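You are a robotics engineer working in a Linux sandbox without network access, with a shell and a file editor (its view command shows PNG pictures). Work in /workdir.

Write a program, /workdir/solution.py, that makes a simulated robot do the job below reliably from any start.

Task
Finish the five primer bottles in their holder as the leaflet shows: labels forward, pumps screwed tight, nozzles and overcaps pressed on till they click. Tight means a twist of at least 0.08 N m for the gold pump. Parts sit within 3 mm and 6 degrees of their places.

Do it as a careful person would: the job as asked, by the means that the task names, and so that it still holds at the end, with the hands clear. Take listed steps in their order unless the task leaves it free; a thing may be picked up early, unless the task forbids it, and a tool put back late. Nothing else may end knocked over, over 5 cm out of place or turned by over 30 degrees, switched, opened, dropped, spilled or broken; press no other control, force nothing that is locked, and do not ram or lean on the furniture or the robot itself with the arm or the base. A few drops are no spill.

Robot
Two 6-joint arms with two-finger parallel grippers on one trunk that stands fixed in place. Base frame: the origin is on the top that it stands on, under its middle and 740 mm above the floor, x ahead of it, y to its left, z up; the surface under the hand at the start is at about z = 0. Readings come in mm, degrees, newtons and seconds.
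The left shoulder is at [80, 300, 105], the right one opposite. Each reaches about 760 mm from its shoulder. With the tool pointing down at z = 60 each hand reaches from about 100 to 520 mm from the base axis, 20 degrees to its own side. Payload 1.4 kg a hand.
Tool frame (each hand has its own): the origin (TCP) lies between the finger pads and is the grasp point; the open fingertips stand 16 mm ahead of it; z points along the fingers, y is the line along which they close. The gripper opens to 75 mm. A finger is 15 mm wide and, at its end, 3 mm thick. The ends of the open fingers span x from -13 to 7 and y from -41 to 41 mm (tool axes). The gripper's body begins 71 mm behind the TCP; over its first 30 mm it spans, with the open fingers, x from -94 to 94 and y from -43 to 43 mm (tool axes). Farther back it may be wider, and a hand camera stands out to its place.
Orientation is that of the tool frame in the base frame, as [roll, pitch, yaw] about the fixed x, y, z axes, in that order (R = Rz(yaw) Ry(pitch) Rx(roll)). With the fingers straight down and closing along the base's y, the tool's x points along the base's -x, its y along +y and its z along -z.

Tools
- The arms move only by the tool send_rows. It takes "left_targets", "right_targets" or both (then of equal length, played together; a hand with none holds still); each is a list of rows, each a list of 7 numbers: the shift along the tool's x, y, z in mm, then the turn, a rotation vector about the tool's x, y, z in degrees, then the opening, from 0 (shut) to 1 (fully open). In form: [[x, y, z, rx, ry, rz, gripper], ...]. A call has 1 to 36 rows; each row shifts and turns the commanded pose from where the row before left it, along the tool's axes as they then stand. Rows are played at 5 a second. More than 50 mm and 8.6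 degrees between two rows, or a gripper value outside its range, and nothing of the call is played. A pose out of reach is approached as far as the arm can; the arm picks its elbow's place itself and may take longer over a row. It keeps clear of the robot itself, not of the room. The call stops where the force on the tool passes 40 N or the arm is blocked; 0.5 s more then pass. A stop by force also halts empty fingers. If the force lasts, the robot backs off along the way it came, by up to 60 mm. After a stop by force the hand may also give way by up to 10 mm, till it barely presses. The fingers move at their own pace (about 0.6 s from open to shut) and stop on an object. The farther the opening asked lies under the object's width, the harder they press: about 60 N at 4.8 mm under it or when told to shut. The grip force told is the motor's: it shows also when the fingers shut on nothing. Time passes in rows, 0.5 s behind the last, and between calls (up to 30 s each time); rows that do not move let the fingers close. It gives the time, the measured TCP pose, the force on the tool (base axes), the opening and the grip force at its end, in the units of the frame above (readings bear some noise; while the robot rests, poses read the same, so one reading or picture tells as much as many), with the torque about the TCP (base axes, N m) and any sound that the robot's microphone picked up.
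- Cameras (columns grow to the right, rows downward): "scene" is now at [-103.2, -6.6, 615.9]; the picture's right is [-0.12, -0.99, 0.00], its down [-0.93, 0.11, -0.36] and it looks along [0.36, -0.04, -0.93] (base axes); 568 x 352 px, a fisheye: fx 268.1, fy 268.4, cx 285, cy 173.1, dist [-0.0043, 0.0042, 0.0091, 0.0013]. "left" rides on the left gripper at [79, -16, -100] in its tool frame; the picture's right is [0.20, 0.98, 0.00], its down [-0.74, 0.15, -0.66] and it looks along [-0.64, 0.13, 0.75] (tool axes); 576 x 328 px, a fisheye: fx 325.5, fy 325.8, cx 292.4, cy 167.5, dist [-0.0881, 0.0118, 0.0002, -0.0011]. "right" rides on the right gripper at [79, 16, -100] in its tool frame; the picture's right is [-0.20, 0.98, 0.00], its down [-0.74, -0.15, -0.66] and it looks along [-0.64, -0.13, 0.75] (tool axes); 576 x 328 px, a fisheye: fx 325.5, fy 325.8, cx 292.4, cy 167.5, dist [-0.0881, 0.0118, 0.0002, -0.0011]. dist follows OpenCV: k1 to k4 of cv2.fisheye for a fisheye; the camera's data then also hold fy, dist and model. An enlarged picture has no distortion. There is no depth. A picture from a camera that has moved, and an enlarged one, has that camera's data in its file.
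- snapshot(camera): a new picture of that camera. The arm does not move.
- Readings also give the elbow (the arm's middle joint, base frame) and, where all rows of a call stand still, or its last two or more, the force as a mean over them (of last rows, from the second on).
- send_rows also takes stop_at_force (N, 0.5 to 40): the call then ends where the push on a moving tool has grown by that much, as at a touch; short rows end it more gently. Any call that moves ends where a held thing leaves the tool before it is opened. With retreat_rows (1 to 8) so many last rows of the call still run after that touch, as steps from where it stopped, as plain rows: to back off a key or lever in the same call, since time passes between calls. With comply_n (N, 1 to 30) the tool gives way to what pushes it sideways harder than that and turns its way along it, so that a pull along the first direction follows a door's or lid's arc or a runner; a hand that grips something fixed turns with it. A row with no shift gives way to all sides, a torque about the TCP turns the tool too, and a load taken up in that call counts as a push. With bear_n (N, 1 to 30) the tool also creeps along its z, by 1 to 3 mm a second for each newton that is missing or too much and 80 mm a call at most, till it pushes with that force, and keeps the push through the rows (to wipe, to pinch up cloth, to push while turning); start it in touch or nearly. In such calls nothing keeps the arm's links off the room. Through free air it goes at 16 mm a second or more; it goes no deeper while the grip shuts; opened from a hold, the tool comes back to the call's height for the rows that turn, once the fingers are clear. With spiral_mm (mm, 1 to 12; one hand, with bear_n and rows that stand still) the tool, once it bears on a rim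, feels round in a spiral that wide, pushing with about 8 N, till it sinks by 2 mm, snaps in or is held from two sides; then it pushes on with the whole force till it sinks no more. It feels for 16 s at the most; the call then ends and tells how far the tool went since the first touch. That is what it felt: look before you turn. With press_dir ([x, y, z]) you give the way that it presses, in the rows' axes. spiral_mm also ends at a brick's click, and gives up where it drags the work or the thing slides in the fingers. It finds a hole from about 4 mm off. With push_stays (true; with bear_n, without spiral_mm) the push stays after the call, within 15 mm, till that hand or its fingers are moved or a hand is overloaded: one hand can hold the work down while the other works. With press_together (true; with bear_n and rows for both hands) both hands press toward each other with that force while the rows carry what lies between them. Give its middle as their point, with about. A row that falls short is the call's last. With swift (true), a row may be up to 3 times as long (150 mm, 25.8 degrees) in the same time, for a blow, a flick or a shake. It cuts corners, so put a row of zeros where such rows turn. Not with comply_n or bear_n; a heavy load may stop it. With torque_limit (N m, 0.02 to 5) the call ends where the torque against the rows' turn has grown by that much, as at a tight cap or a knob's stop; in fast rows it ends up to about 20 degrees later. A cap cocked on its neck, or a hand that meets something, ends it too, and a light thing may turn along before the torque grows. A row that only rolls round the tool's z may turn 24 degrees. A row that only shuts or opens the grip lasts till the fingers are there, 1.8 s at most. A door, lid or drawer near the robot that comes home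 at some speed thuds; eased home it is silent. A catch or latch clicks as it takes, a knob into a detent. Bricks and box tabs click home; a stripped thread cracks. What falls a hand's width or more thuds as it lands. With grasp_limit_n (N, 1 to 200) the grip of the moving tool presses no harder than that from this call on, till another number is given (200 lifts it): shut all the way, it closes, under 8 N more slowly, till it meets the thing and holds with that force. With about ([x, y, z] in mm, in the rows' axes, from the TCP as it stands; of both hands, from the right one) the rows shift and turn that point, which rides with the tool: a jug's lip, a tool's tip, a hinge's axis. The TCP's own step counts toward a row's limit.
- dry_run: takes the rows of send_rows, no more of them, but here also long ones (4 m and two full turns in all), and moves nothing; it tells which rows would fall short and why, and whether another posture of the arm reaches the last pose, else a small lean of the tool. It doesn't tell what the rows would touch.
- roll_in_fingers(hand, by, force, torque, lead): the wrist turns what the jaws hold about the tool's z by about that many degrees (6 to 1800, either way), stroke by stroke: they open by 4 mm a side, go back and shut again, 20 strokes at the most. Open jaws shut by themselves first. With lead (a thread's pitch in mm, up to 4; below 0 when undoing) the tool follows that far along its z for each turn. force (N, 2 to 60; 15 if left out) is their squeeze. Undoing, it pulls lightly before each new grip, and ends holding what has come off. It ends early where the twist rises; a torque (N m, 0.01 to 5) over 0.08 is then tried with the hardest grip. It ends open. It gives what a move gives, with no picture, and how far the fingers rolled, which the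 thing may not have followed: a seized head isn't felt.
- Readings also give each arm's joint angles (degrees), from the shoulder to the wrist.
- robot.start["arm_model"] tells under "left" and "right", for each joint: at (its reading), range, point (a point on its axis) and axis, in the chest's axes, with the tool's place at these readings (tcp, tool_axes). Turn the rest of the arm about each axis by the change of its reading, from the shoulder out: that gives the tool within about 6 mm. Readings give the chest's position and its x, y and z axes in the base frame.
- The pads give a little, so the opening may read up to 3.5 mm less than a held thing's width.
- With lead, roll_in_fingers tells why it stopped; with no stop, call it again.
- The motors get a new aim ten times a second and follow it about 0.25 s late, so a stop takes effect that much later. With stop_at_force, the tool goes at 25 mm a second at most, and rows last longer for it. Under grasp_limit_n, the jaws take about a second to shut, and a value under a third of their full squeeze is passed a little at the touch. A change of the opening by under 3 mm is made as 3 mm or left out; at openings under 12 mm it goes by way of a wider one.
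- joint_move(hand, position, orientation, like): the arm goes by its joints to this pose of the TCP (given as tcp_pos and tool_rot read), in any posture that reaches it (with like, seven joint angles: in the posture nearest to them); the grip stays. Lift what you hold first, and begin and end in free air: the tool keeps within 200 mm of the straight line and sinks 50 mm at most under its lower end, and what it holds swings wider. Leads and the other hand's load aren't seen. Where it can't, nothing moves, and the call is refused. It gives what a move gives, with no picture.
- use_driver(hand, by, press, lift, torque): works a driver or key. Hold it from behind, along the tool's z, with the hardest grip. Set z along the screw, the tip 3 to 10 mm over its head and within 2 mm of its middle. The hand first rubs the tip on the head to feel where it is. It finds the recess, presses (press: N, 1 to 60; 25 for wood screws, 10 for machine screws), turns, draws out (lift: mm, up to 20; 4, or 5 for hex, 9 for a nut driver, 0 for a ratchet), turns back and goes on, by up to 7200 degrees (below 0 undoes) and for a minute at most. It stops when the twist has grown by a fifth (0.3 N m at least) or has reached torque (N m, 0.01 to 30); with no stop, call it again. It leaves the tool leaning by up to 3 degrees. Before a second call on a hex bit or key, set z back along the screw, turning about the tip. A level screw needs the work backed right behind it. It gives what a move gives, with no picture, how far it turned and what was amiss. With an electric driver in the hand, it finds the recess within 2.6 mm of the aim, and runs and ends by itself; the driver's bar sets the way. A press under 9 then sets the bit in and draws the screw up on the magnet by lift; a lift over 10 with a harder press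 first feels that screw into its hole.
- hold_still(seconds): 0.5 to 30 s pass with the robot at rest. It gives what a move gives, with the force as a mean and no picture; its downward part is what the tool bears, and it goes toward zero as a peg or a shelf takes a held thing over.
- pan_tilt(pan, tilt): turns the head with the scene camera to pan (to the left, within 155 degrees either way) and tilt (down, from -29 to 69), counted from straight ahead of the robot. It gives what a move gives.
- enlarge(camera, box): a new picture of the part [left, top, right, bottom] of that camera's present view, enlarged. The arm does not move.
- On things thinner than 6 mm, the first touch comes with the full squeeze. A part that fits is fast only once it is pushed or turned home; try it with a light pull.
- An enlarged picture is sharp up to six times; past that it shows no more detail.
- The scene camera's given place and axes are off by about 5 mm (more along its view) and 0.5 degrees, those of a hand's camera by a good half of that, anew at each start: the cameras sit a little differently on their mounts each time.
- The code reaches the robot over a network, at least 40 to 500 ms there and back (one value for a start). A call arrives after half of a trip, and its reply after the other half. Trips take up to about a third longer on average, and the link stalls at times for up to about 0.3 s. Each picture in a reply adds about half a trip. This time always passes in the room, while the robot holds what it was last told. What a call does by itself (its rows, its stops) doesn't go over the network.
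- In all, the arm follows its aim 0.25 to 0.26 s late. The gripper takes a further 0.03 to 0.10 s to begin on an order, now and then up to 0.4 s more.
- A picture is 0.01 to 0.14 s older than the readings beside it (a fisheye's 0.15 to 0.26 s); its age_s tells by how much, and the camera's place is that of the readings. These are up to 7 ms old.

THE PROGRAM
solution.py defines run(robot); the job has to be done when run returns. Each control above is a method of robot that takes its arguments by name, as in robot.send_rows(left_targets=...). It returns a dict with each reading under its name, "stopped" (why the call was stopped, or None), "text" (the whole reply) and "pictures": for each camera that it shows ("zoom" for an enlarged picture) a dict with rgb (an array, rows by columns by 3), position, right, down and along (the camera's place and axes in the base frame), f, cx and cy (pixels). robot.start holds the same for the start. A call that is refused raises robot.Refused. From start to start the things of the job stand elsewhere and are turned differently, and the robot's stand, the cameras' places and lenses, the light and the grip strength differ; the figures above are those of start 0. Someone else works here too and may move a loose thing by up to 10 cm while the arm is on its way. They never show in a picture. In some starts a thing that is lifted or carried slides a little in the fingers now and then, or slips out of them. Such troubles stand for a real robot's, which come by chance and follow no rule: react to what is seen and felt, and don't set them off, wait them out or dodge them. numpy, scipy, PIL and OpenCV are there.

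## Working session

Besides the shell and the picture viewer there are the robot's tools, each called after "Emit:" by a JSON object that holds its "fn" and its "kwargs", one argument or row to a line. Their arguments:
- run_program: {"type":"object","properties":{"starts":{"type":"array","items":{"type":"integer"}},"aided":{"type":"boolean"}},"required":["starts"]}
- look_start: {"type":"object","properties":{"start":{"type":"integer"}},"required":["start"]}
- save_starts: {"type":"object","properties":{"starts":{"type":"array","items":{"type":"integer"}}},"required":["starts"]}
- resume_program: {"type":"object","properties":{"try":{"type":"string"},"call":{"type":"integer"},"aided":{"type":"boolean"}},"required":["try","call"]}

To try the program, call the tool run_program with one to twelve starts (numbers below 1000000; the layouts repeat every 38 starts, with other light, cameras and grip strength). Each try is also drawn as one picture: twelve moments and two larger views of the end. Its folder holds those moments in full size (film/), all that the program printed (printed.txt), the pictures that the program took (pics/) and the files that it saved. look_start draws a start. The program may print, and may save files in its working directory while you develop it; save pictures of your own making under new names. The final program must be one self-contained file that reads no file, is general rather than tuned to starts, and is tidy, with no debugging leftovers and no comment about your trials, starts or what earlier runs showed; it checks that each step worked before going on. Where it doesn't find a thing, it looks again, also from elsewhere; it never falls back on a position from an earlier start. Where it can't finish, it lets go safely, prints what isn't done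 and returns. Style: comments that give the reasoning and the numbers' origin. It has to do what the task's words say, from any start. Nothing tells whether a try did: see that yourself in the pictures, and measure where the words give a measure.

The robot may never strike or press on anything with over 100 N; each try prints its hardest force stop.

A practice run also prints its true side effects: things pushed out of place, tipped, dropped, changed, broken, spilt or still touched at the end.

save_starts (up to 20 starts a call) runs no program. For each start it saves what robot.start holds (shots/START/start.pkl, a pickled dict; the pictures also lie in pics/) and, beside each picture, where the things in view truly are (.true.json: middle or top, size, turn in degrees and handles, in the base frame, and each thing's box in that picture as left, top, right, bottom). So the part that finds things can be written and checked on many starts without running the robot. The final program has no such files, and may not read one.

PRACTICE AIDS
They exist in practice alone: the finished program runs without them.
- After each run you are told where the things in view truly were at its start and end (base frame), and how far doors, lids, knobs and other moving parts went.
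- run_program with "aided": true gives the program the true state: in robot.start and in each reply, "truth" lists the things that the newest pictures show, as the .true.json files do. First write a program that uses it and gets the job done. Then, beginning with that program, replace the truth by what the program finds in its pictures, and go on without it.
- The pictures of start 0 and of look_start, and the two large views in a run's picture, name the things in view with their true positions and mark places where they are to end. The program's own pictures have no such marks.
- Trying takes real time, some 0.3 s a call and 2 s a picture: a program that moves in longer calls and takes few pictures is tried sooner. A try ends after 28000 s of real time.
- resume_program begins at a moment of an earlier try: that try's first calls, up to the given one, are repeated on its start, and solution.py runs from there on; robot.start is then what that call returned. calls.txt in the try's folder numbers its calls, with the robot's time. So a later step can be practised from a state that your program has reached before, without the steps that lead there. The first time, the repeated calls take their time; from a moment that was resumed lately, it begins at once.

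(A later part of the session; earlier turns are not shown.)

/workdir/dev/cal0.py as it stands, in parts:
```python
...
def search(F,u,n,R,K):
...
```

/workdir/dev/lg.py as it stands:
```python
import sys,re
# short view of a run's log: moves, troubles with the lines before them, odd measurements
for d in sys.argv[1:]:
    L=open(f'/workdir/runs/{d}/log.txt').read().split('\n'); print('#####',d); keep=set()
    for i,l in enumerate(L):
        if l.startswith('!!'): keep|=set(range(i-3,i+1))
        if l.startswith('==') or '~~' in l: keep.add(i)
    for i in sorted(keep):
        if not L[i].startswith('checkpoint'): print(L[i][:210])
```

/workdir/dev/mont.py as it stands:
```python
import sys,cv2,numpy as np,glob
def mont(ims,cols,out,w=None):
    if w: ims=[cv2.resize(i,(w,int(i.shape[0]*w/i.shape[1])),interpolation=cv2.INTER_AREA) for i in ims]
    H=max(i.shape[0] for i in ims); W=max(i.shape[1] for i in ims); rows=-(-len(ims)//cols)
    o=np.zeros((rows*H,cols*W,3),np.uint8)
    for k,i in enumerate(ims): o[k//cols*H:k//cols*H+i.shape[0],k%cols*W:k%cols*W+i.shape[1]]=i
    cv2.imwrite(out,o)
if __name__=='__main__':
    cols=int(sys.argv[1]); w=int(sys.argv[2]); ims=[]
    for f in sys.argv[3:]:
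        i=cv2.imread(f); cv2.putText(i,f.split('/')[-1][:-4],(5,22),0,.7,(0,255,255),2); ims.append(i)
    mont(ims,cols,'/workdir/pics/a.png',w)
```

```bash
cd /workdir/dev; python lg.py 028_start1 028_start7 | grep -v "File "; cd ../runs; python ../dev/mont.py 3 420 028_start3/dbg/0223_*.jpg 028_start3/dbg/0319_*.jpg 028_start0/dbg/0838*.jpg 028_start0/dbg/0843*.jpg
```

```text
##### 028_start1
== [97 134s 146r] green(386,263,38|0) l slant8 bank0 w34 s11.6 -> 0 [0, 0, 0, 0, 0]
== [120 168s 178r] yellow(459,323,38|0) l slant15 bank0 w34 s11.4 -> 1 [1, 0, 0, 0, 0]
== [145 202s 215r] orange(426,180,38|0) l slant15 bank0 w34 s11.6 -> 2 [1, 1, 0, 0, 0]
== [175 243s 255r] pink(94,150,38|0) r slant23 bank0 w34 s11.5 -> 3 [1, 1, 1, 0, 0]
== [204 279s 287r] purple(477,37,38|0) r slant30 bank0 w34 s11.4 -> 4 [1, 1, 1, 1, 0]
== [233 316s 321r] pump(387,79,12|90) l slant32 bank12 w25 s10.9 -> 0 [1, 1, 1, 1, 1]
== [301 446s 430r] pump(168,-96,12|90) l slant7 bank0 w25 s8.4 -> pump(150,45,12|90) [2, 1, 1, 1, 1]
== [324 479s 456r] pump(150,44,12|90) l slant22 bank0 w25 s11.3 -> 1 [2, 1, 1, 1, 1]
  [333] gripped width 24.1 force 26.3
  [335] hold pump score 0.79 seen 0.70 moved [-0.5  0.1 -0.2 -0.1 -0.8  0.6]
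  [338] hold pump score 0.38 seen 0.32 moved [ 0.  -0.   0.4 -0.  -1.5  0.3]
!! [338 496s 473r] the pump is not in the fingers as it should be | stopped=None 1.11 times; it has an f, cx and cy of its own
== [369 532s 509r] pump(151,104,12|90) l slant45 bank0 w25 s10.8 -> 1 [2, 1, 1, 1, 1]
== [436 660s 605r] pump(453,-136,12|90) r slant25 bank12 w25 s8.0 -> pump(150,-45,12|90) [2, 2, 1, 1, 1]
== [462 697s 633r] pump(150,-44,12|90) l slant37 bank0 w25 s11.2 -> 2 [2, 2, 1, 1, 1]
== [525 824s 738r] pump(259,-143,12|90) l slant14 bank12 w4 s5.2 -> pump(150,-30,12|90) [2, 2, 2, 1, 1]
== [548 859s 779r] pump(150,-31,12|90) r slant32 bank12 w25 s10.9 -> 3 [2, 2, 2, 1, 1]
== [609 978s 914r] pump(528,-265,12|90) r slant7 bank0 w25 s8.5 -> pump(150,-30,12|90) [2, 2, 2, 2, 1]
== [632 1009s 943r] pump(150,-31,12|90) r slant30 bank0 w25 s11.4 -> 4 [2, 2, 2, 2, 1]
== [696 1131s 1051r] nozzle(282,310,7|0) l slant15 bank0 w16 s11.3 -> 0 [2, 2, 2, 2, 2]
== [720 1160s 1077r] nozzle(371,169,7|0) l slant8 bank0 w16 s11.3 -> 1 [3, 2, 2, 2, 2]
== [747 1192s 1102r] nozzle(213,126,6|0) l slant15 bank0 w16 s11.3 -> 2 [3, 3, 2, 2, 2]
== [773 1224s 1123r] nozzle(216,6,7|0) l slant15 bank0 w16 s11.3 -> 3 [3, 3, 3, 2, 2]
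== [808 1269s 1149r] nozzle(67,-63,7|0) r slant45 bank0 w16 s9.7 -> 4 [3, 3, 3, 3, 2]
  [857] push aim 2 left 9.6 force 2.4 
  [858] push aim -8 left 8.4 force 7.1 
  [859] push aim -18 left 7.4 force 11.0 
!! [860 1329s 1195r] the nozzle did not snap on | stopped=None 
== [891 1361s 1220r] nozzle(148,-61,7|0) l slant30 bank0 w16 s11.2 -> 4 [3, 3, 3, 3, 2]
  lags 3 1 1 2 1
  [898] gripped width 14.7 force 25.4
  [900] hold nozzle score 0.48 seen 0.47 moved [-1.  -0.   0.7  0.   1.9 -0.1]
!! [900 1371s 1227r] the nozzle is not in the fingers as it should be | stopped=None 1.85 times; it has an f, cx and cy of its own
== [932 1406s 1261r] nozzle(152,120,7|0) l slant15 bank0 w16 s11.1 -> 4 [3, 3, 3, 3, 2]
== [960 1440s 1292r] overcap(421,-10,15|0) l slant23 bank0 w25 s11.5 -> 0 [3, 3, 3, 3, 3]
== [990 1478s 1326r] overcap(425,-82,15|0) l slant30 bank0 w25 s11.4 -> 1 [4, 3, 3, 3, 3]
== [1026 1524s 1369r] overcap(556,-192,15|0) r slant22 bank0 w25 s11.5 -> 2 [4, 4, 3, 3, 3]
== [1049 1556s 1404r] overcap(306,-251,15|0) r slant22 bank0 w25 s11.5 -> 3 [4, 4, 4, 3, 3]
== [1074 1596s 1455r] overcap(248,-301,15|0) r slant15 bank0 w25 s11.6 -> 4 [4, 4, 4, 4, 3]
##### 028_start7
== [98 161s 164r] green(347,122,38|0) l slant15 bank0 w34 s11.6 -> 0 [0, 0, 0, 0, 0]
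== [128 202s 206r] yellow(431,-91,38|0) l slant30 bank0 w34 s11.2 -> 1 [1, 0, 0, 0, 0]
== [156 240s 248r] orange(144,83,38|0) l slant8 bank0 w34 s11.6 -> 2 [1, 1, 0, 0, 0]
== [181 275s 279r] pink(274,233,38|0) l slant15 bank0 w34 s11.6 -> 3 [1, 1, 1, 0, 0]
  [189] gripped width 33.7 force 26.3
  [191] hold pink score 0.80 seen 0.58 moved [-0.4 -0.1  0.2  0.1 -0.3 -0. ]
  [193] ~~ send_rows stopped=stopped in row 5 (left hand): the held thing left the tool; the commanded pose is now the measured one stopped in row 5 (left hand): the held thing left the tool; the commanded pose
!! [193 289s 291r] the left arm was stopped on its way | stopped=stopped in row 5 (left hand): the held thing left the tool; the commanded pose is now the measured one stopped in row 5 (left hand): the held thi
== [217 318s 321r] purple(429,61,38|0) r slant23 bank0 w34 s11.5 -> 4 [1, 1, 1, 0, 0]
== [247 363s 358r] pink(319,205,17|90) l slant7 bank0 w34 s0.6 -> pink(240,285,17|90) [1, 1, 1, 0, 1]
== [267 394s 385r] pink(240,285,17|90) l slant0 bank0 w34 s0.6 -> pink(375,270,17|90) [1, 1, 1, 0, 1]
== [287 423s 414r] pink(375,270,17|90) l slant8 bank0 w34 s0.6 -> pink(405,150,17|90) [1, 1, 1, 0, 1]
== [309 456s 444r] pink(405,150,17|90) l slant15 bank0 w34 s0.6 -> pink(390,0,17|90) [1, 1, 1, 0, 1]
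== [333 496s 477r] pink(391,-0,17|90) r slant38 bank0 w34 s4.8 -> pink(180,285,38|0) [1, 1, 1, 0, 1]
== [356 538s 512r] pink(180,285,38|0) l slant15 bank0 w34 s8.7 -> 3 [1, 1, 1, 0, 1]
== [385 585s 556r] pump(129,-134,12|90) l slant32 bank12 w25 s9.0 -> 1 [1, 1, 1, 1, 1]
== [457 731s 664r] pump(496,-406,12|90) r slant30 bank0 w25 s10.4 -> 3 [1, 2, 1, 1, 1]
== [524 862s 791r] pump(302,-115,12|90) r slant19 bank12 w4 s5.0 -> pump(390,0,12|90) [1, 2, 1, 2, 1]
== [551 902s 842r] pump(389,-0,12|90) l slant30 bank0 w25 s11.4 -> 0 [1, 2, 1, 2, 1]
== [610 1028s 972r] pump(188,-393,12|90) r slant14 bank12 w25 s8.0 -> pump(435,-45,12|90) [2, 2, 1, 2, 1]
== [632 1059s 999r] pump(436,-43,12|90) r slant23 bank0 w25 s11.2 -> 2 [2, 2, 1, 2, 1]
  [644] gripped width 23.9 force 25.6
  [646] hold pump score 0.86 seen 0.67 moved [ 0.3 -0.   0.7  0.1 -1.5 -0.3]
  [649] hold pump score 0.48 seen 0.28 moved [ 0.  -0.1  0.2  0.  -1.  -0.3]
!! [649 1082s 1022r] the pump is not in the fingers as it should be | stopped=None 1.08 times; it has an f, cx and cy of its own
== [680 1125s 1066r] pump(433,-46,12|90) r slant22 bank0 w25 s11.3 -> 2 [2, 2, 1, 2, 1]
  [692] hold pump score 0.86 seen 0.67 moved [ 0.5  0.   1.1 -0.  -1.6 -0. ]
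  lags 1
  [696] hold pump score 0.49 seen 0.27 moved [-0.5 -0.1  0.7 -0.   0.1  0.1]
!! [696 1146s 1084r] the pump is not in the fingers as it should be | stopped=None 1.08 times; it has an f, cx and cy of its own
== [727 1188s 1116r] pump(434,-46,12|90) r slant30 bank0 w25 s10.5 -> 2 [2, 2, 1, 2, 1]
== [793 1323s 1192r] pump(396,-409,12|90) r slant15 bank0 w4 s8.0 -> pump(390,0,12|90) [2, 2, 2, 2, 1]
== [816 1363s 1214r] pump(390,1,12|90) l slant30 bank0 w25 s11.4 -> 4 [2, 2, 2, 2, 1]
== [883 1499s 1323r] nozzle(381,76,6|0) r slant22 bank0 w16 s11.3 -> 0 [2, 2, 2, 2, 2]
== [915 1544s 1364r] nozzle(82,36,7|0) l slant22 bank0 w16 s9.6 -> 1 [3, 2, 2, 2, 2]
== [942 1584s 1416r] nozzle(146,-34,7|0) l slant15 bank0 w16 s11.3 -> 2 [3, 3, 2, 2, 2]
== [971 1628s 1466r] nozzle(35,-100,7|0) l slant15 bank0 w16 s9.5 -> 3 [3, 3, 3, 2, 2]
== [1027 1708s 1566r] nozzle(311,-163,7|0) r slant15 bank0 w16 s11.3 -> 4 [3, 3, 3, 3, 2]
== [1054 1742s 1606r] overcap(375,-87,12|0) r slant23 bank0 w25 s11.5 -> 0 [3, 3, 3, 3, 3]
== [1086 1785s 1661r] overcap(396,-167,15|0) r slant15 bank0 w25 s11.5 -> 1 [4, 3, 3, 3, 3]
== [1112 1822s 1712r] overcap(510,-235,15|0) r slant15 bank0 w25 s11.6 -> 3 [4, 4, 3, 3, 3]
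== [1136 1857s 1756r] overcap(281,-371,15|0) r slant15 bank0 w25 s11.6 -> 4 [4, 4, 3, 4, 3]
== [1159 1892s 1797r] overcap(217,-170,15|0) r slant8 bank0 w25 s2.8 -> 2 [4, 4, 3, 4, 4]
```

View /workdir/pics/a.png

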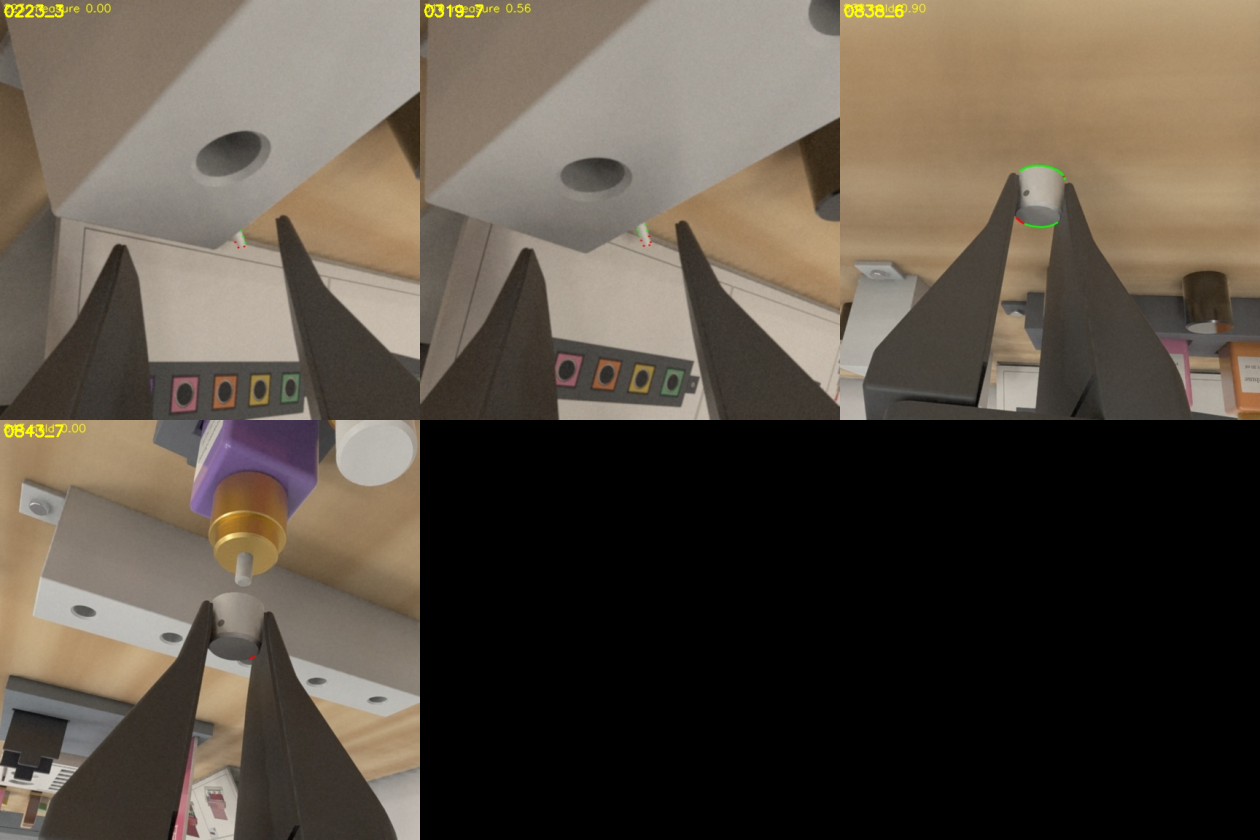

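```bash
cd /workdir/runs; python ../dev/mont.py 3 420 028_start1/dbg/0338_*.jpg 028_start7/dbg/0649_*.jpg 028_start7/dbg/0696_*.jpg 028_start1/dbg/0900*.jpg 028_start7/dbg/0191*.jpg 028_start1/dbg/0335*.jpg
```

```text
(no output)
```

View /workdir/pics/a.png

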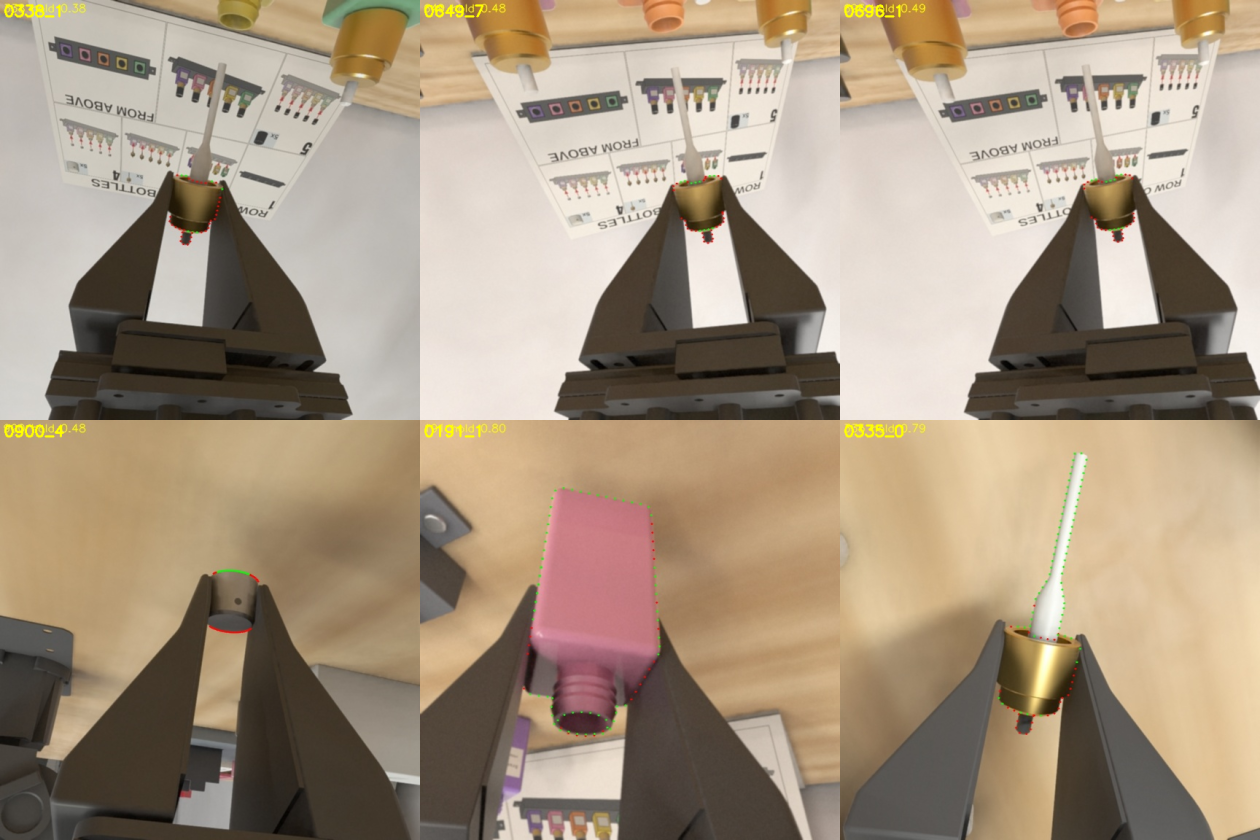

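```bash
cd /workdir/runs; awk '/== \[808 /,/== \[891 /' 028_start1/log.txt | cut -c1-130 | grep -v "File\|stock"; echo; awk '/== \[943 /,/== \[1020 /' 028_start0/log.txt | cut -c1-130| grep -v "File\|stock"; echo;  awk '/== \[971 /,/== \[1027 /' 028_start7/log.txt | cut -c1-130| grep -v "File\|stock"
```

```text
== [808 1269s 1149r] nozzle(67,-63,7|0) r slant45 bank0 w16 s9.7 -> 4 [3, 3, 3, 3, 2]
  [809] measure nozzle score 0.82 seen 1.00 moved [-1.2  3.2  0.2 -0.1  0.  -0.7]
  lags 0 1 1 1 1 1
  [816] gripped width 14.3 force 26.0
  [818] hold nozzle score 0.92 seen 0.61 moved [ 1.1 -0.2 -0.9 -0.  -0.6  0. ]
  [821] hold nozzle score 0.77 seen 0.13 moved [ 0.4  0.  -0.6 -0.  -0.   0.2]
  [821] measure stack score 0.69 seen 0.37 moved [ 1.2  0.1  0.5 -0.2 -0.   0.9]
  lags 2 2 2
  [825] push aim 1 left 8.3 force 2.3 
  [826] push aim -9 left 7.2 force 5.5 
  [827] push aim -19 left 5.3 force 10.8 
  lags 8 7
  [831] hold nozzle score 0.78 seen 0.13 moved [ 0.2  0.   0.  -0.   0.1  0. ]
  [831] measure stack score 0.29 seen 0.37 moved [-1.5  0.4 -1.2  0.1 -0.  -0.1]
  lags 2 3 2 2 1 2
  [838] push aim 2 left 7.9 force 2.2 
  [839] push aim -8 left 7.6 force 6.6 
  [840] push aim -18 left 6.9 force 10.4 
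  lags 2 3
  [844] hold nozzle score 0.76 seen 0.13 moved [ 0.  -0.  -0.   0.   0.2 -0. ]
  [844] measure stack score 0.73 seen 0.38 moved [ 0.8  0.7  0.2  0.   0.  -0.1]
  lags 3 3 3
  [848] push aim 2 left 8.3 force 2.7 
  [849] push aim -8 left 8.1 force 7.2 
  [850] push aim -18 left 6.2 force 10.8 
  lags 6 6
  [854] hold nozzle score 0.76 seen 0.14 moved [ 0.   0.  -0.1  0.   0.2  0. ]
  [854] measure stack score 0.29 seen 0.36 moved [-1.7  0.  -1.3 -0.  -0.   0. ]
  lags 2 2
  [857] push aim 2 left 9.6 force 2.4 
  [858] push aim -8 left 8.4 force 7.1 
  [859] push aim -18 left 7.4 force 11.0 
!! [860 1329s 1195r] the nozzle did not snap on | stopped=None 

  [865] hold nozzle score 0.95 seen 0.62 moved [-0.4 -0.   0.4 -0.   1.   0. ]
  lags 1 1 2
checkpoint 873
== [891 1361s 1220r] nozzle(148,-61,7|0) l slant30 bank0 w16 s11.2 -> 4 [3, 3, 3, 3, 2]

== [943 1694s 1458r] overcap(239,-43,15|0) r slant30 bank0 w25 s11.4 -> 1 [4, 3, 3, 3, 3]
  [944] measure overcap score 0.84 seen 1.00 moved [ 0.6  1.1  0.4  0.1 -0.  -0.6]
  lags 2 3 1 1 1
  [950] gripped width 24.4 force 17.1
  [952] hold overcap score 0.67 seen 0.86 moved [ 0.8 -0.1 -1.7  0.3 -4.5  1.1]
  [955] hold overcap score 0.53 seen 0.88 moved [ 0.4  0.  -0.7  0.2 -0.5  0.5]
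  [955] measure stack score 0.83 seen 0.12 moved [ 1.9 -0.1  0.   0.1  0.1  0.1]
  lags 2 1 2 1 1 1
  [962] push aim 13 left 17.6 force 0.6 
  [963] push aim 3 left 12.2 force 3.9 
  [964] push aim -8 left 12.9 force 5.3 
!! [967 1728s 1497r] the overcap did not snap on | stopped=None 

checkpoint 972
  [975] measure stack score 0.74 seen 0.35 moved [-0.4 -0.5 -0.2 -0.1 -0.1  0. ]
  [975] measure overcap score 0.95 seen 1.00 moved [ 0.1 -0.3  1.7  0.1 -0.2 -0.2]
  lags 3 3 2 2 2 2 3 4
  [984] gripped width 24.8 force 15.5
  [985] push aim -9 left 0.7 force 8.1 
  [986] push aim -19 left -0.7 force 12.9 SNAP
checkpoint 994
== [1020 1809s 1580r] overcap(231,-124,15|0) r slant22 bank0 w25 s11.5 -> 2 [4, 4, 3, 3, 3]

== [971 1628s 1466r] nozzle(35,-100,7|0) l slant15 bank0 w16 s9.5 -> 3 [3, 3, 3, 2, 2]
  [972] measure nozzle score 0.73 seen 1.00 moved [ 0.1 -1.8 -0.8  0.2 -0.1  1.4]
  lags 1 2 2 2 2 2 2
  [980] gripped width 14.6 force 25.9
  [982] hold nozzle score 0.94 seen 0.61 moved [ 1.5  0.2  2.  -0.3 -2.2 -0.2]
  [986] hold nozzle score 0.77 seen 0.60 moved [ 0.4 -0.  -1.   0.2  2.2  0.2]
  [986] measure stack score 0.75 seen 0.37 moved [-0.4 -0.9 -0.  -0.1 -0.3  0.8]
  lags 2 2 2 4 4 5
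  [993] push aim -3 left 6.2 force 3.8 
  [994] push aim -17 left 5.6 force 6.3 
  lags 3 2
  [998] hold nozzle score 0.67 seen 0.54 moved [-0.1  0.   0.  -0.1  1.3 -0.1]
  [998] measure stack score 0.77 seen 0.40 moved [ 1.  -0.2  0.1 -0.1 -0.3  0.1]
  lags 3 2 2 2 3 3
  [1005] push aim 2 left 7.7 force 2.8 
  [1006] push aim -9 left 6.1 force 6.1 
  [1007] push aim -19 left 5.1 force 8.3 
  lags 2 1
  [1011] hold nozzle score 0.64 seen 0.52 moved [-0.1  0.   0.1 -0.  -0.1  0. ]
  [1011] measure stack score 0.78 seen 0.42 moved [ 0.7 -0.5  0.1 -0.1 -0.3 -0. ]
  lags 4 3 3
  [1015] push aim 2 left 6.0 force 4.7 
  [1016] push aim -8 left 5.6 force 5.5 
  [1017] push aim -18 left 3.9 force 9.7 
  [1018] push aim -29 left 2.7 force 13.7 
  [1019] push aim -39 left 2.2 force 14.6 
  [1020] push aim -49 left -1.5 force 17.4 SNAP
checkpoint 1023
== [1027 1708s 1566r] nozzle(311,-163,7|0) r slant15 bank0 w16 s11.3 -> 4 [3, 3, 3, 3, 2]
```

```bash
cd /workdir/runs; python ../dev/mont.py 3 420 028_start1/dbg/0821_*.jpg 028_start1/dbg/0831_*.jpg 028_start0/dbg/0955_*.jpg ; for s in 0 1 7; do echo "start $s"; awk '/^==/{k=$5; sub(/\(.*/,"",k); if(k=="nozzle"||k=="overcap"){printf "\n%s %s %s:", $2,k,$7} else k=""} /push/{if(k!="") printf " (%s %s %s%s)", $4,$6,$8,$9}' 028_start$s/log.txt; echo; done
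```

```text
start 0

[711 nozzle slant0: (2 5.6 5.6) (-9 2.9 10.2) (-19 -1.3 13.4SNAP)
[735 nozzle slant15: (2 6.2 3.8) (-8 4.8 8.8) (-19 2.9 12.4) (-29 -0.7 12.9SNAP)
[763 nozzle slant15: (2 6.8 3.6) (-9 6.5 8.5) (-19 4.2 10.8) (-29 -0.3 13.4SNAP)
[794 nozzle slant15: (2 5.8 2.8) (-8 4.9 8.8) (-18 3.0 10.4) (-29 2.1 11.8) (-39 -1.9 14.4SNAP)
[826 nozzle slant23:
[883 nozzle slant8: (2 5.9 4.1) (-8 3.4 8.2) (-19 -1.3 12.8SNAP)
[913 overcap slant23: (14 15.6 0.4) (3 3.8 2.1) (-7 1.9 5.6) (-17 1.0 5.7) (-28 -0.5 10.1SNAP)
[943 overcap slant30: (13 17.6 0.6) (3 12.2 3.9) (-8 12.9 5.3) (-9 0.7 8.1) (-19 -0.7 12.9SNAP)
[1020 overcap slant22: (12 15.9 0.6) (2 6.4 2.6) (-8 1.5 2.6) (-18 1.4 8.0) (-29 0.9 10.3) (-39 -0.5 12.6) (-49 -1.6 15.4SNAP)
[1052 overcap slant15: (13 13.4 1.9) (3 4.4 -0.3) (-8 0.3 7.5) (-18 -1.1 11.1SNAP)
[1082 overcap slant23: (13 14.2 1.1) (2 6.5 3.5) (-8 1.0 5.8) (-18 -0.6 8.5SNAP)
start 1

[696 nozzle slant15: (2 5.8 5.2) (-9 4.9 10.2) (-19 -0.2 12.8SNAP)
[720 nozzle slant8: (2 6.0 4.1) (-8 4.8 8.4) (-19 -0.3 13.0SNAP)
[747 nozzle slant15: (2 6.6 2.5) (-9 5.5 4.0) (-19 3.8 12.2) (-29 -0.0 12.1SNAP)
[773 nozzle slant15: (2 6.3 3.7) (-9 5.2 6.2) (-19 4.1 9.6) (-29 2.6 13.7) (-39 -1.0 17.6SNAP)
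[808 nozzle slant45: (1 8.3 2.3) (-9 7.2 5.5) (-19 5.3 10.8) (2 7.9 2.2) (-8 7.6 6.6) (-18 6.9 10.4) (2 8.3 2.7) (-8 8.1 7.2) (-18 6.2 10.8) (2 9.6 2.4) (-8 8.4 7.1) (-18 7.4 11.0)
[891 nozzle slant30:
[932 nozzle slant15: (2 5.9 2.4) (-8 4.3 6.3) (-18 3.5 8.4) (-29 1.7 11.8) (-39 1.2 12.7) (-49 -2.2 16.5SNAP)
[960 overcap slant23: (13 13.8 2.5) (2 3.0 2.9) (-8 0.3 8.3) (-18 -0.6 12.4SNAP)
[990 overcap slant30: (13 13.7 2.5) (2 4.1 1.0) (-8 1.4 7.2) (-18 -0.2 8.1SNAP)
[1026 overcap slant22: (13 11.7 0.8) (3 2.3 1.5) (-7 -0.0 4.7) (-18 -1.8 8.0SNAP)
[1049 overcap slant22: (13 13.2 -1.3) (3 3.3 -0.6) (-7 1.2 6.3) (-18 0.6 8.3) (-28 -1.1 9.5SNAP)
[1074 overcap slant15: (13 11.9 2.2) (2 1.7 3.6) (-8 0.4 5.5) (-18 -1.3 11.6SNAP)
start 7

[883 nozzle slant22: (2 6.2 3.7) (-8 5.5 5.5) (-19 4.5 7.9) (-29 2.6 12.6) (-39 2.2 12.9) (-49 -1.7 16.5SNAP)
[915 nozzle slant22: (1 6.9 1.7) (-9 5.1 6.4) (-19 3.6 10.3) (-29 2.4 14.0) (-39 1.1 18.2) (-50 -2.5 20.1SNAP)
[942 nozzle slant15: (2 6.6 0.2) (-8 5.9 6.2) (-18 3.3 11.1) (-28 -0.4 12.5SNAP)
[971 nozzle slant15: (-3 6.2 3.8) (-17 5.6 6.3) (2 7.7 2.8) (-9 6.1 6.1) (-19 5.1 8.3) (2 6.0 4.7) (-8 5.6 5.5) (-18 3.9 9.7) (-29 2.7 13.7) (-39 2.2 14.6) (-49 -1.5 17.4SNAP)
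[1027 nozzle slant15: (2 6.4 5.5) (-8 4.2 9.4) (-18 -0.3 12.7SNAP)
[1054 overcap slant23: (13 13.0 -1.5) (3 2.3 0.5) (-7 0.7 4.4) (-18 -0.9 5.6SNAP)
[1086 overcap slant15: (13 14.8 2.1) (3 3.1 2.9) (-8 0.1 8.5) (-18 -0.3 7.3) (-28 -1.6 11.4SNAP)
[1112 overcap slant15: (12 13.8 -2.7) (2 4.2 2.7) (-8 0.8 7.2) (-18 -0.7 11.9SNAP)
[1136 overcap slant15: (13 13.8 1.1) (3 3.9 3.5) (-7 0.8 7.8) (-18 -0.6 12.8SNAP)
[1159 overcap slant8: (14 14.8 -2.5) (3 4.7 -0.4) (-7 0.1 7.1) (-18 -1.5 5.9SNAP)
```

View /workdir/pics/a.png

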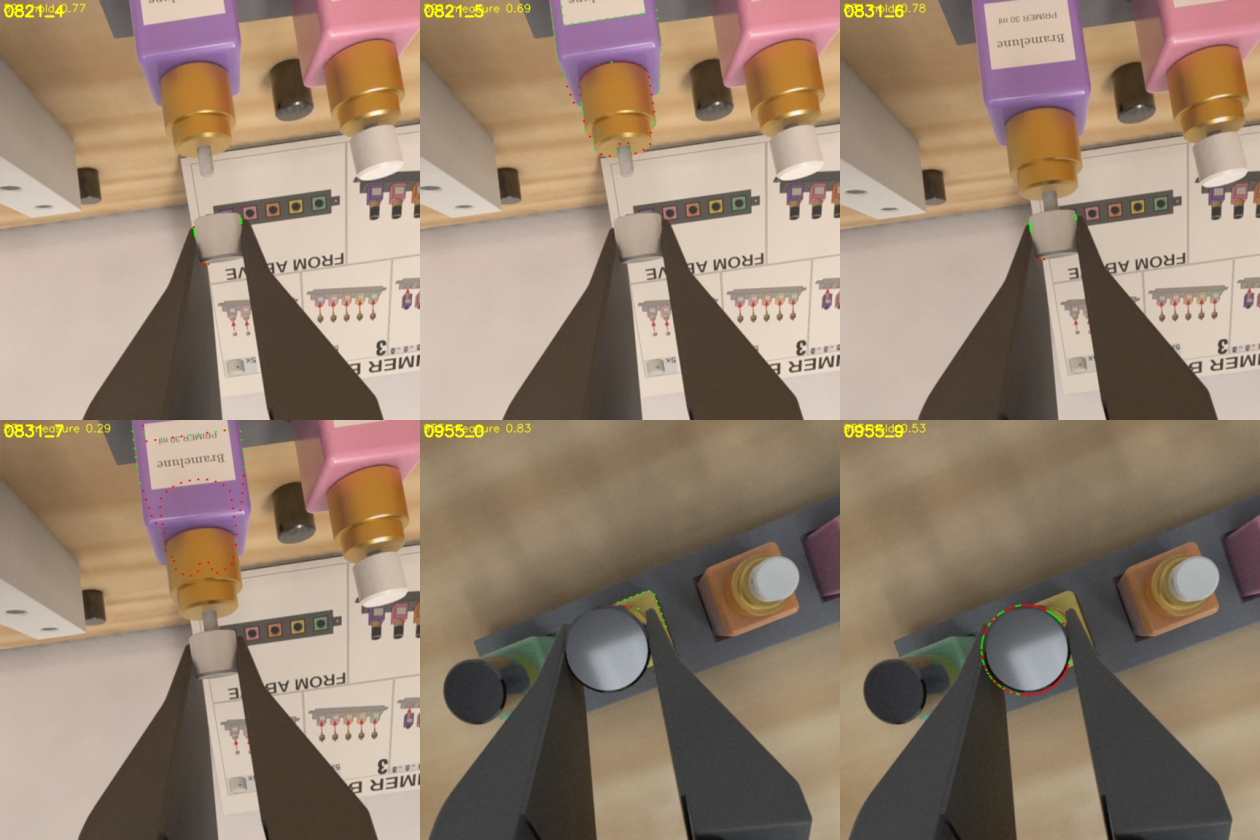

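```bash
cd /workdir/runs; cat > ../dev/stats.py <<'E'
import sys,re,collections,numpy as np
# statistics of a batch of runs
holds=collections.defaultdict(list); lags=[]; seated=[]; st=collections.defaultdict(list)
for d in sys.argv[1:]:
    for l in open(f'/workdir/runs/{d}/log.txt'):
        m=re.search(r'\[(\d+)\] (hold|measure) (\w+) score (\S+) seen (\S+) moved \[(.*)\]',l)
        if m:
            v=np.array(m[6].split(),float); k=m[3] if m[3] in('pump','nozzle','overcap','stack','holder') else 'bottle'
            holds[m[2],k].append((float(m[4]),float(m[5]),*v))
            if m[2]=='hold' and (abs(v[:3]).max()>2.5 or abs(v[3:]).max()>5): print(d,l.strip())
        if 'lags' in l: lags+=[int(x) for x in l.split()[1:]]
        if 'seated' in l: seated.append(np.array(l.split('seated [')[1].strip()[:-1].split(),float))
for k,v in sorted(holds.items()):
    v=np.array(v); print(k,len(v),'score',np.percentile(v[:,0],(0,10,50)).round(2),'seen',np.percentile(v[:,1],(0,10,50)).round(2),'rms',np.sqrt((v[:,2:]**2).mean(0)).round(1))
print('lags',np.bincount(lags)); print('seated max',abs(np.array(seated)).max(0))
E
python ../dev/stats.py 028_start{0,1,3,7}; awk '/== \[359 /,/== \[432 /' 028_start0/log.txt | cut -c1-150 | grep -v lags;  for s in 0 1 7; do awk '/^==/{k=$5; sub(/\(.*/,"",k); if(k=="pump"&&$12!~/pump/){printf "\n%s %s %s:", $2,k,$7} else k=""} /push/{if(k!="") printf " (%s %s %s%s)", $4,$6,$8,$9} /stroke/{printf " %.0f%s",$3,($4=="None"?"":"!")}' 028_start$s/log.txt; done
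```

```text
028_start7 [256] hold pink score 0.67 seen 0.54 moved [ 4.7 -0.2 16.8 -0.1 -1.6 -0.2]
('hold', 'bottle') 51 score [0.67 0.74 0.83] seen [0.48 0.5  0.55] rms [0.8 0.1 2.4 0.2 0.7 0.3]
('hold', 'nozzle') 43 score [0.   0.56 0.76] seen [0.   0.17 0.48] rms [0.7 0.1 0.6 0.1 0.9 0.2]
('hold', 'overcap') 30 score [0.53 0.79 0.9 ] seen [0.55 0.63 0.75] rms [0.6 0.1 0.7 0.2 1.  0.3]
('hold', 'pump') 61 score [0.38 0.69 0.79] seen [0.17 0.27 0.46] rms [0.5 0.1 0.5 0.1 0.6 0.4]
('measure', 'bottle') 48 score [0.68 0.8  0.86] seen [0.25 0.28 0.58] rms [0.9 1.  0.8 0.4 0.3 0.6]
('measure', 'holder') 40 score [0.69 0.77 0.87] seen [0.09 0.1  0.26] rms [0.5 1.2 0.7 0.1 0.2 0.1]
('measure', 'nozzle') 34 score [0.66 0.73 0.89] seen [0.19 0.46 1.  ] rms [1.4 1.8 0.7 0.1 0.1 2.1]
('measure', 'overcap') 23 score [0.   0.84 0.93] seen [0.   0.53 1.  ] rms [1.1 1.1 1.3 0.2 0.2 2.9]
('measure', 'pump') 38 score [0.   0.6  0.86] seen [0.   0.06 0.57] rms [1.9 1.7 0.5 0.1 0.  0.5]
('measure', 'stack') 67 score [0.29 0.66 0.78] seen [0.12 0.23 0.35] rms [1.1 0.9 0.6 0.1 0.2 0.4]
lags [ 37 393 351 249 113  61  19  17   6   4   0   0   1]
seated max [1.8 1.1 2.5 0.9 1.5 2.3]
== [359 624s 552r] pump(166,-89,12|90) l slant30 bank0 w25 s11.4 -> 0 [1, 1, 1, 1, 2]
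  [360] measure pump score 0.83 seen 0.57 moved [-7.1  1.6 -0.5 -0.   0.   0.2]
  [360] measure nozzle score 0.74 seen 0.77 moved [ 0.4 -1.   0.1  0.1  0.1  0.1]
  [360] measure pump score 0.85 seen 0.53 moved [ 0.9 -0.7  0.3 -0.1  0.  -1.5]
  [362] measure pump score 0.84 seen 0.57 moved [-0.7 -0.3  0.2 -0.   0.  -0.1]
  [362] measure nozzle score 0.69 seen 0.41 moved [-0.2 -0.3  0.2 -0.1 -0.1 -1.5]
  [362] measure pump score 0.82 seen 0.39 moved [-1.  -0.7  0.2 -0.1  0.  -0. ]
  [370] gripped width 24.1 force 29.4
  [372] hold pump score 0.69 seen 0.44 moved [-0.6  0.1 -1.  -0.2  0.5 -1.3]
  [376] hold pump score 0.85 seen 0.44 moved [-0.  -0.   0.1  0.  -0.1  0.1]
  [376] measure stack score 1.00 seen 0.21 moved [-0.6 -1.  -0.6  0.2 -0.  -0.2]
  [384] push aim 4 left 6.3 force 3.3 
  [385] push aim -6 left -0.1 force 4.9 
  [391] measure stack score 0.92 seen 0.23 moved [-0.1 -2.   0.6 -0.   0.1 -0.3]
  [397] stroke 189.13299856152804 None
  [404] stroke 189.18636381036177 None
  [410] stroke 189.59629361531557 None
  [417] stroke 158.7989633379372 stopped in row 23 (left hand): the torque grew by the amount asked; the commanded pose is now the measured one
  [425] stroke 3.7869935966812136 stopped in row 3 (left hand): the torque grew by the amount asked; the commanded pose is now the measured one
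checkpoint 428
== [432 776s 665r] pump(483,-162,12|90) r slant7 bank0 w25 s8.5 -> pump(150,75,12|90) [2, 1, 1, 1, 2]

[260 pump slant30: (4 5.3 0.5) (-6 -0.8 3.1) 189 189 189 160! 9!
[359 pump slant30: (4 6.3 3.3) (-6 -0.1 4.9) 189 189 190 159! 4!
[457 pump slant30: (4 6.6 1.4) (-6 -0.5 1.9) 189 189 189 156! 5!
[550 pump slant30: (4 4.8 0.5) (-6 -0.9 2.9) 165! 189 189 186! 6!
[642 pump slant30: (4 3.2 1.1) (-6 -0.5 3.4) 189 189 189 171! 6!
[233 pump slant32: (3 7.5 1.9) (-6 1.9 4.9) 189 189 189 162! 12!
[324 pump slant22:
[369 pump slant45: (4 4.6 1.3) (-6 -1.9 3.8) 189 189 189 155! 7!
[462 pump slant37: (4 4.6 0.4) (-6 -1.2 4.3) 189 189 189 157! 5!
[548 pump slant32: (4 5.9 1.6) (-6 -0.4 3.7) 189 189 190 156! 4!
[632 pump slant30: (4 5.2 0.7) (-6 -0.2 3.3) 190 190 190 159! 6!
[385 pump slant32: (4 7.1 0.1) (-6 0.0 3.2) 189 189 189 161! 14!
[457 pump slant30: (4 4.5 0.8) (-6 -0.3 3.8) 190 189 190 158! 8!
[551 pump slant30: (3 3.9 0.8) (-6 1.6 4.8) 189 189 189 180! 8!
[632 pump slant23:
[680 pump slant22:
[727 pump slant30: (4 4.1 0.7) (-6 -0.3 3.6) 189 189 189 160! 4!
[816 pump slant30: (4 6.3 1.3) (-6 0.1 3.3) 189 189 189 164! 13!
```

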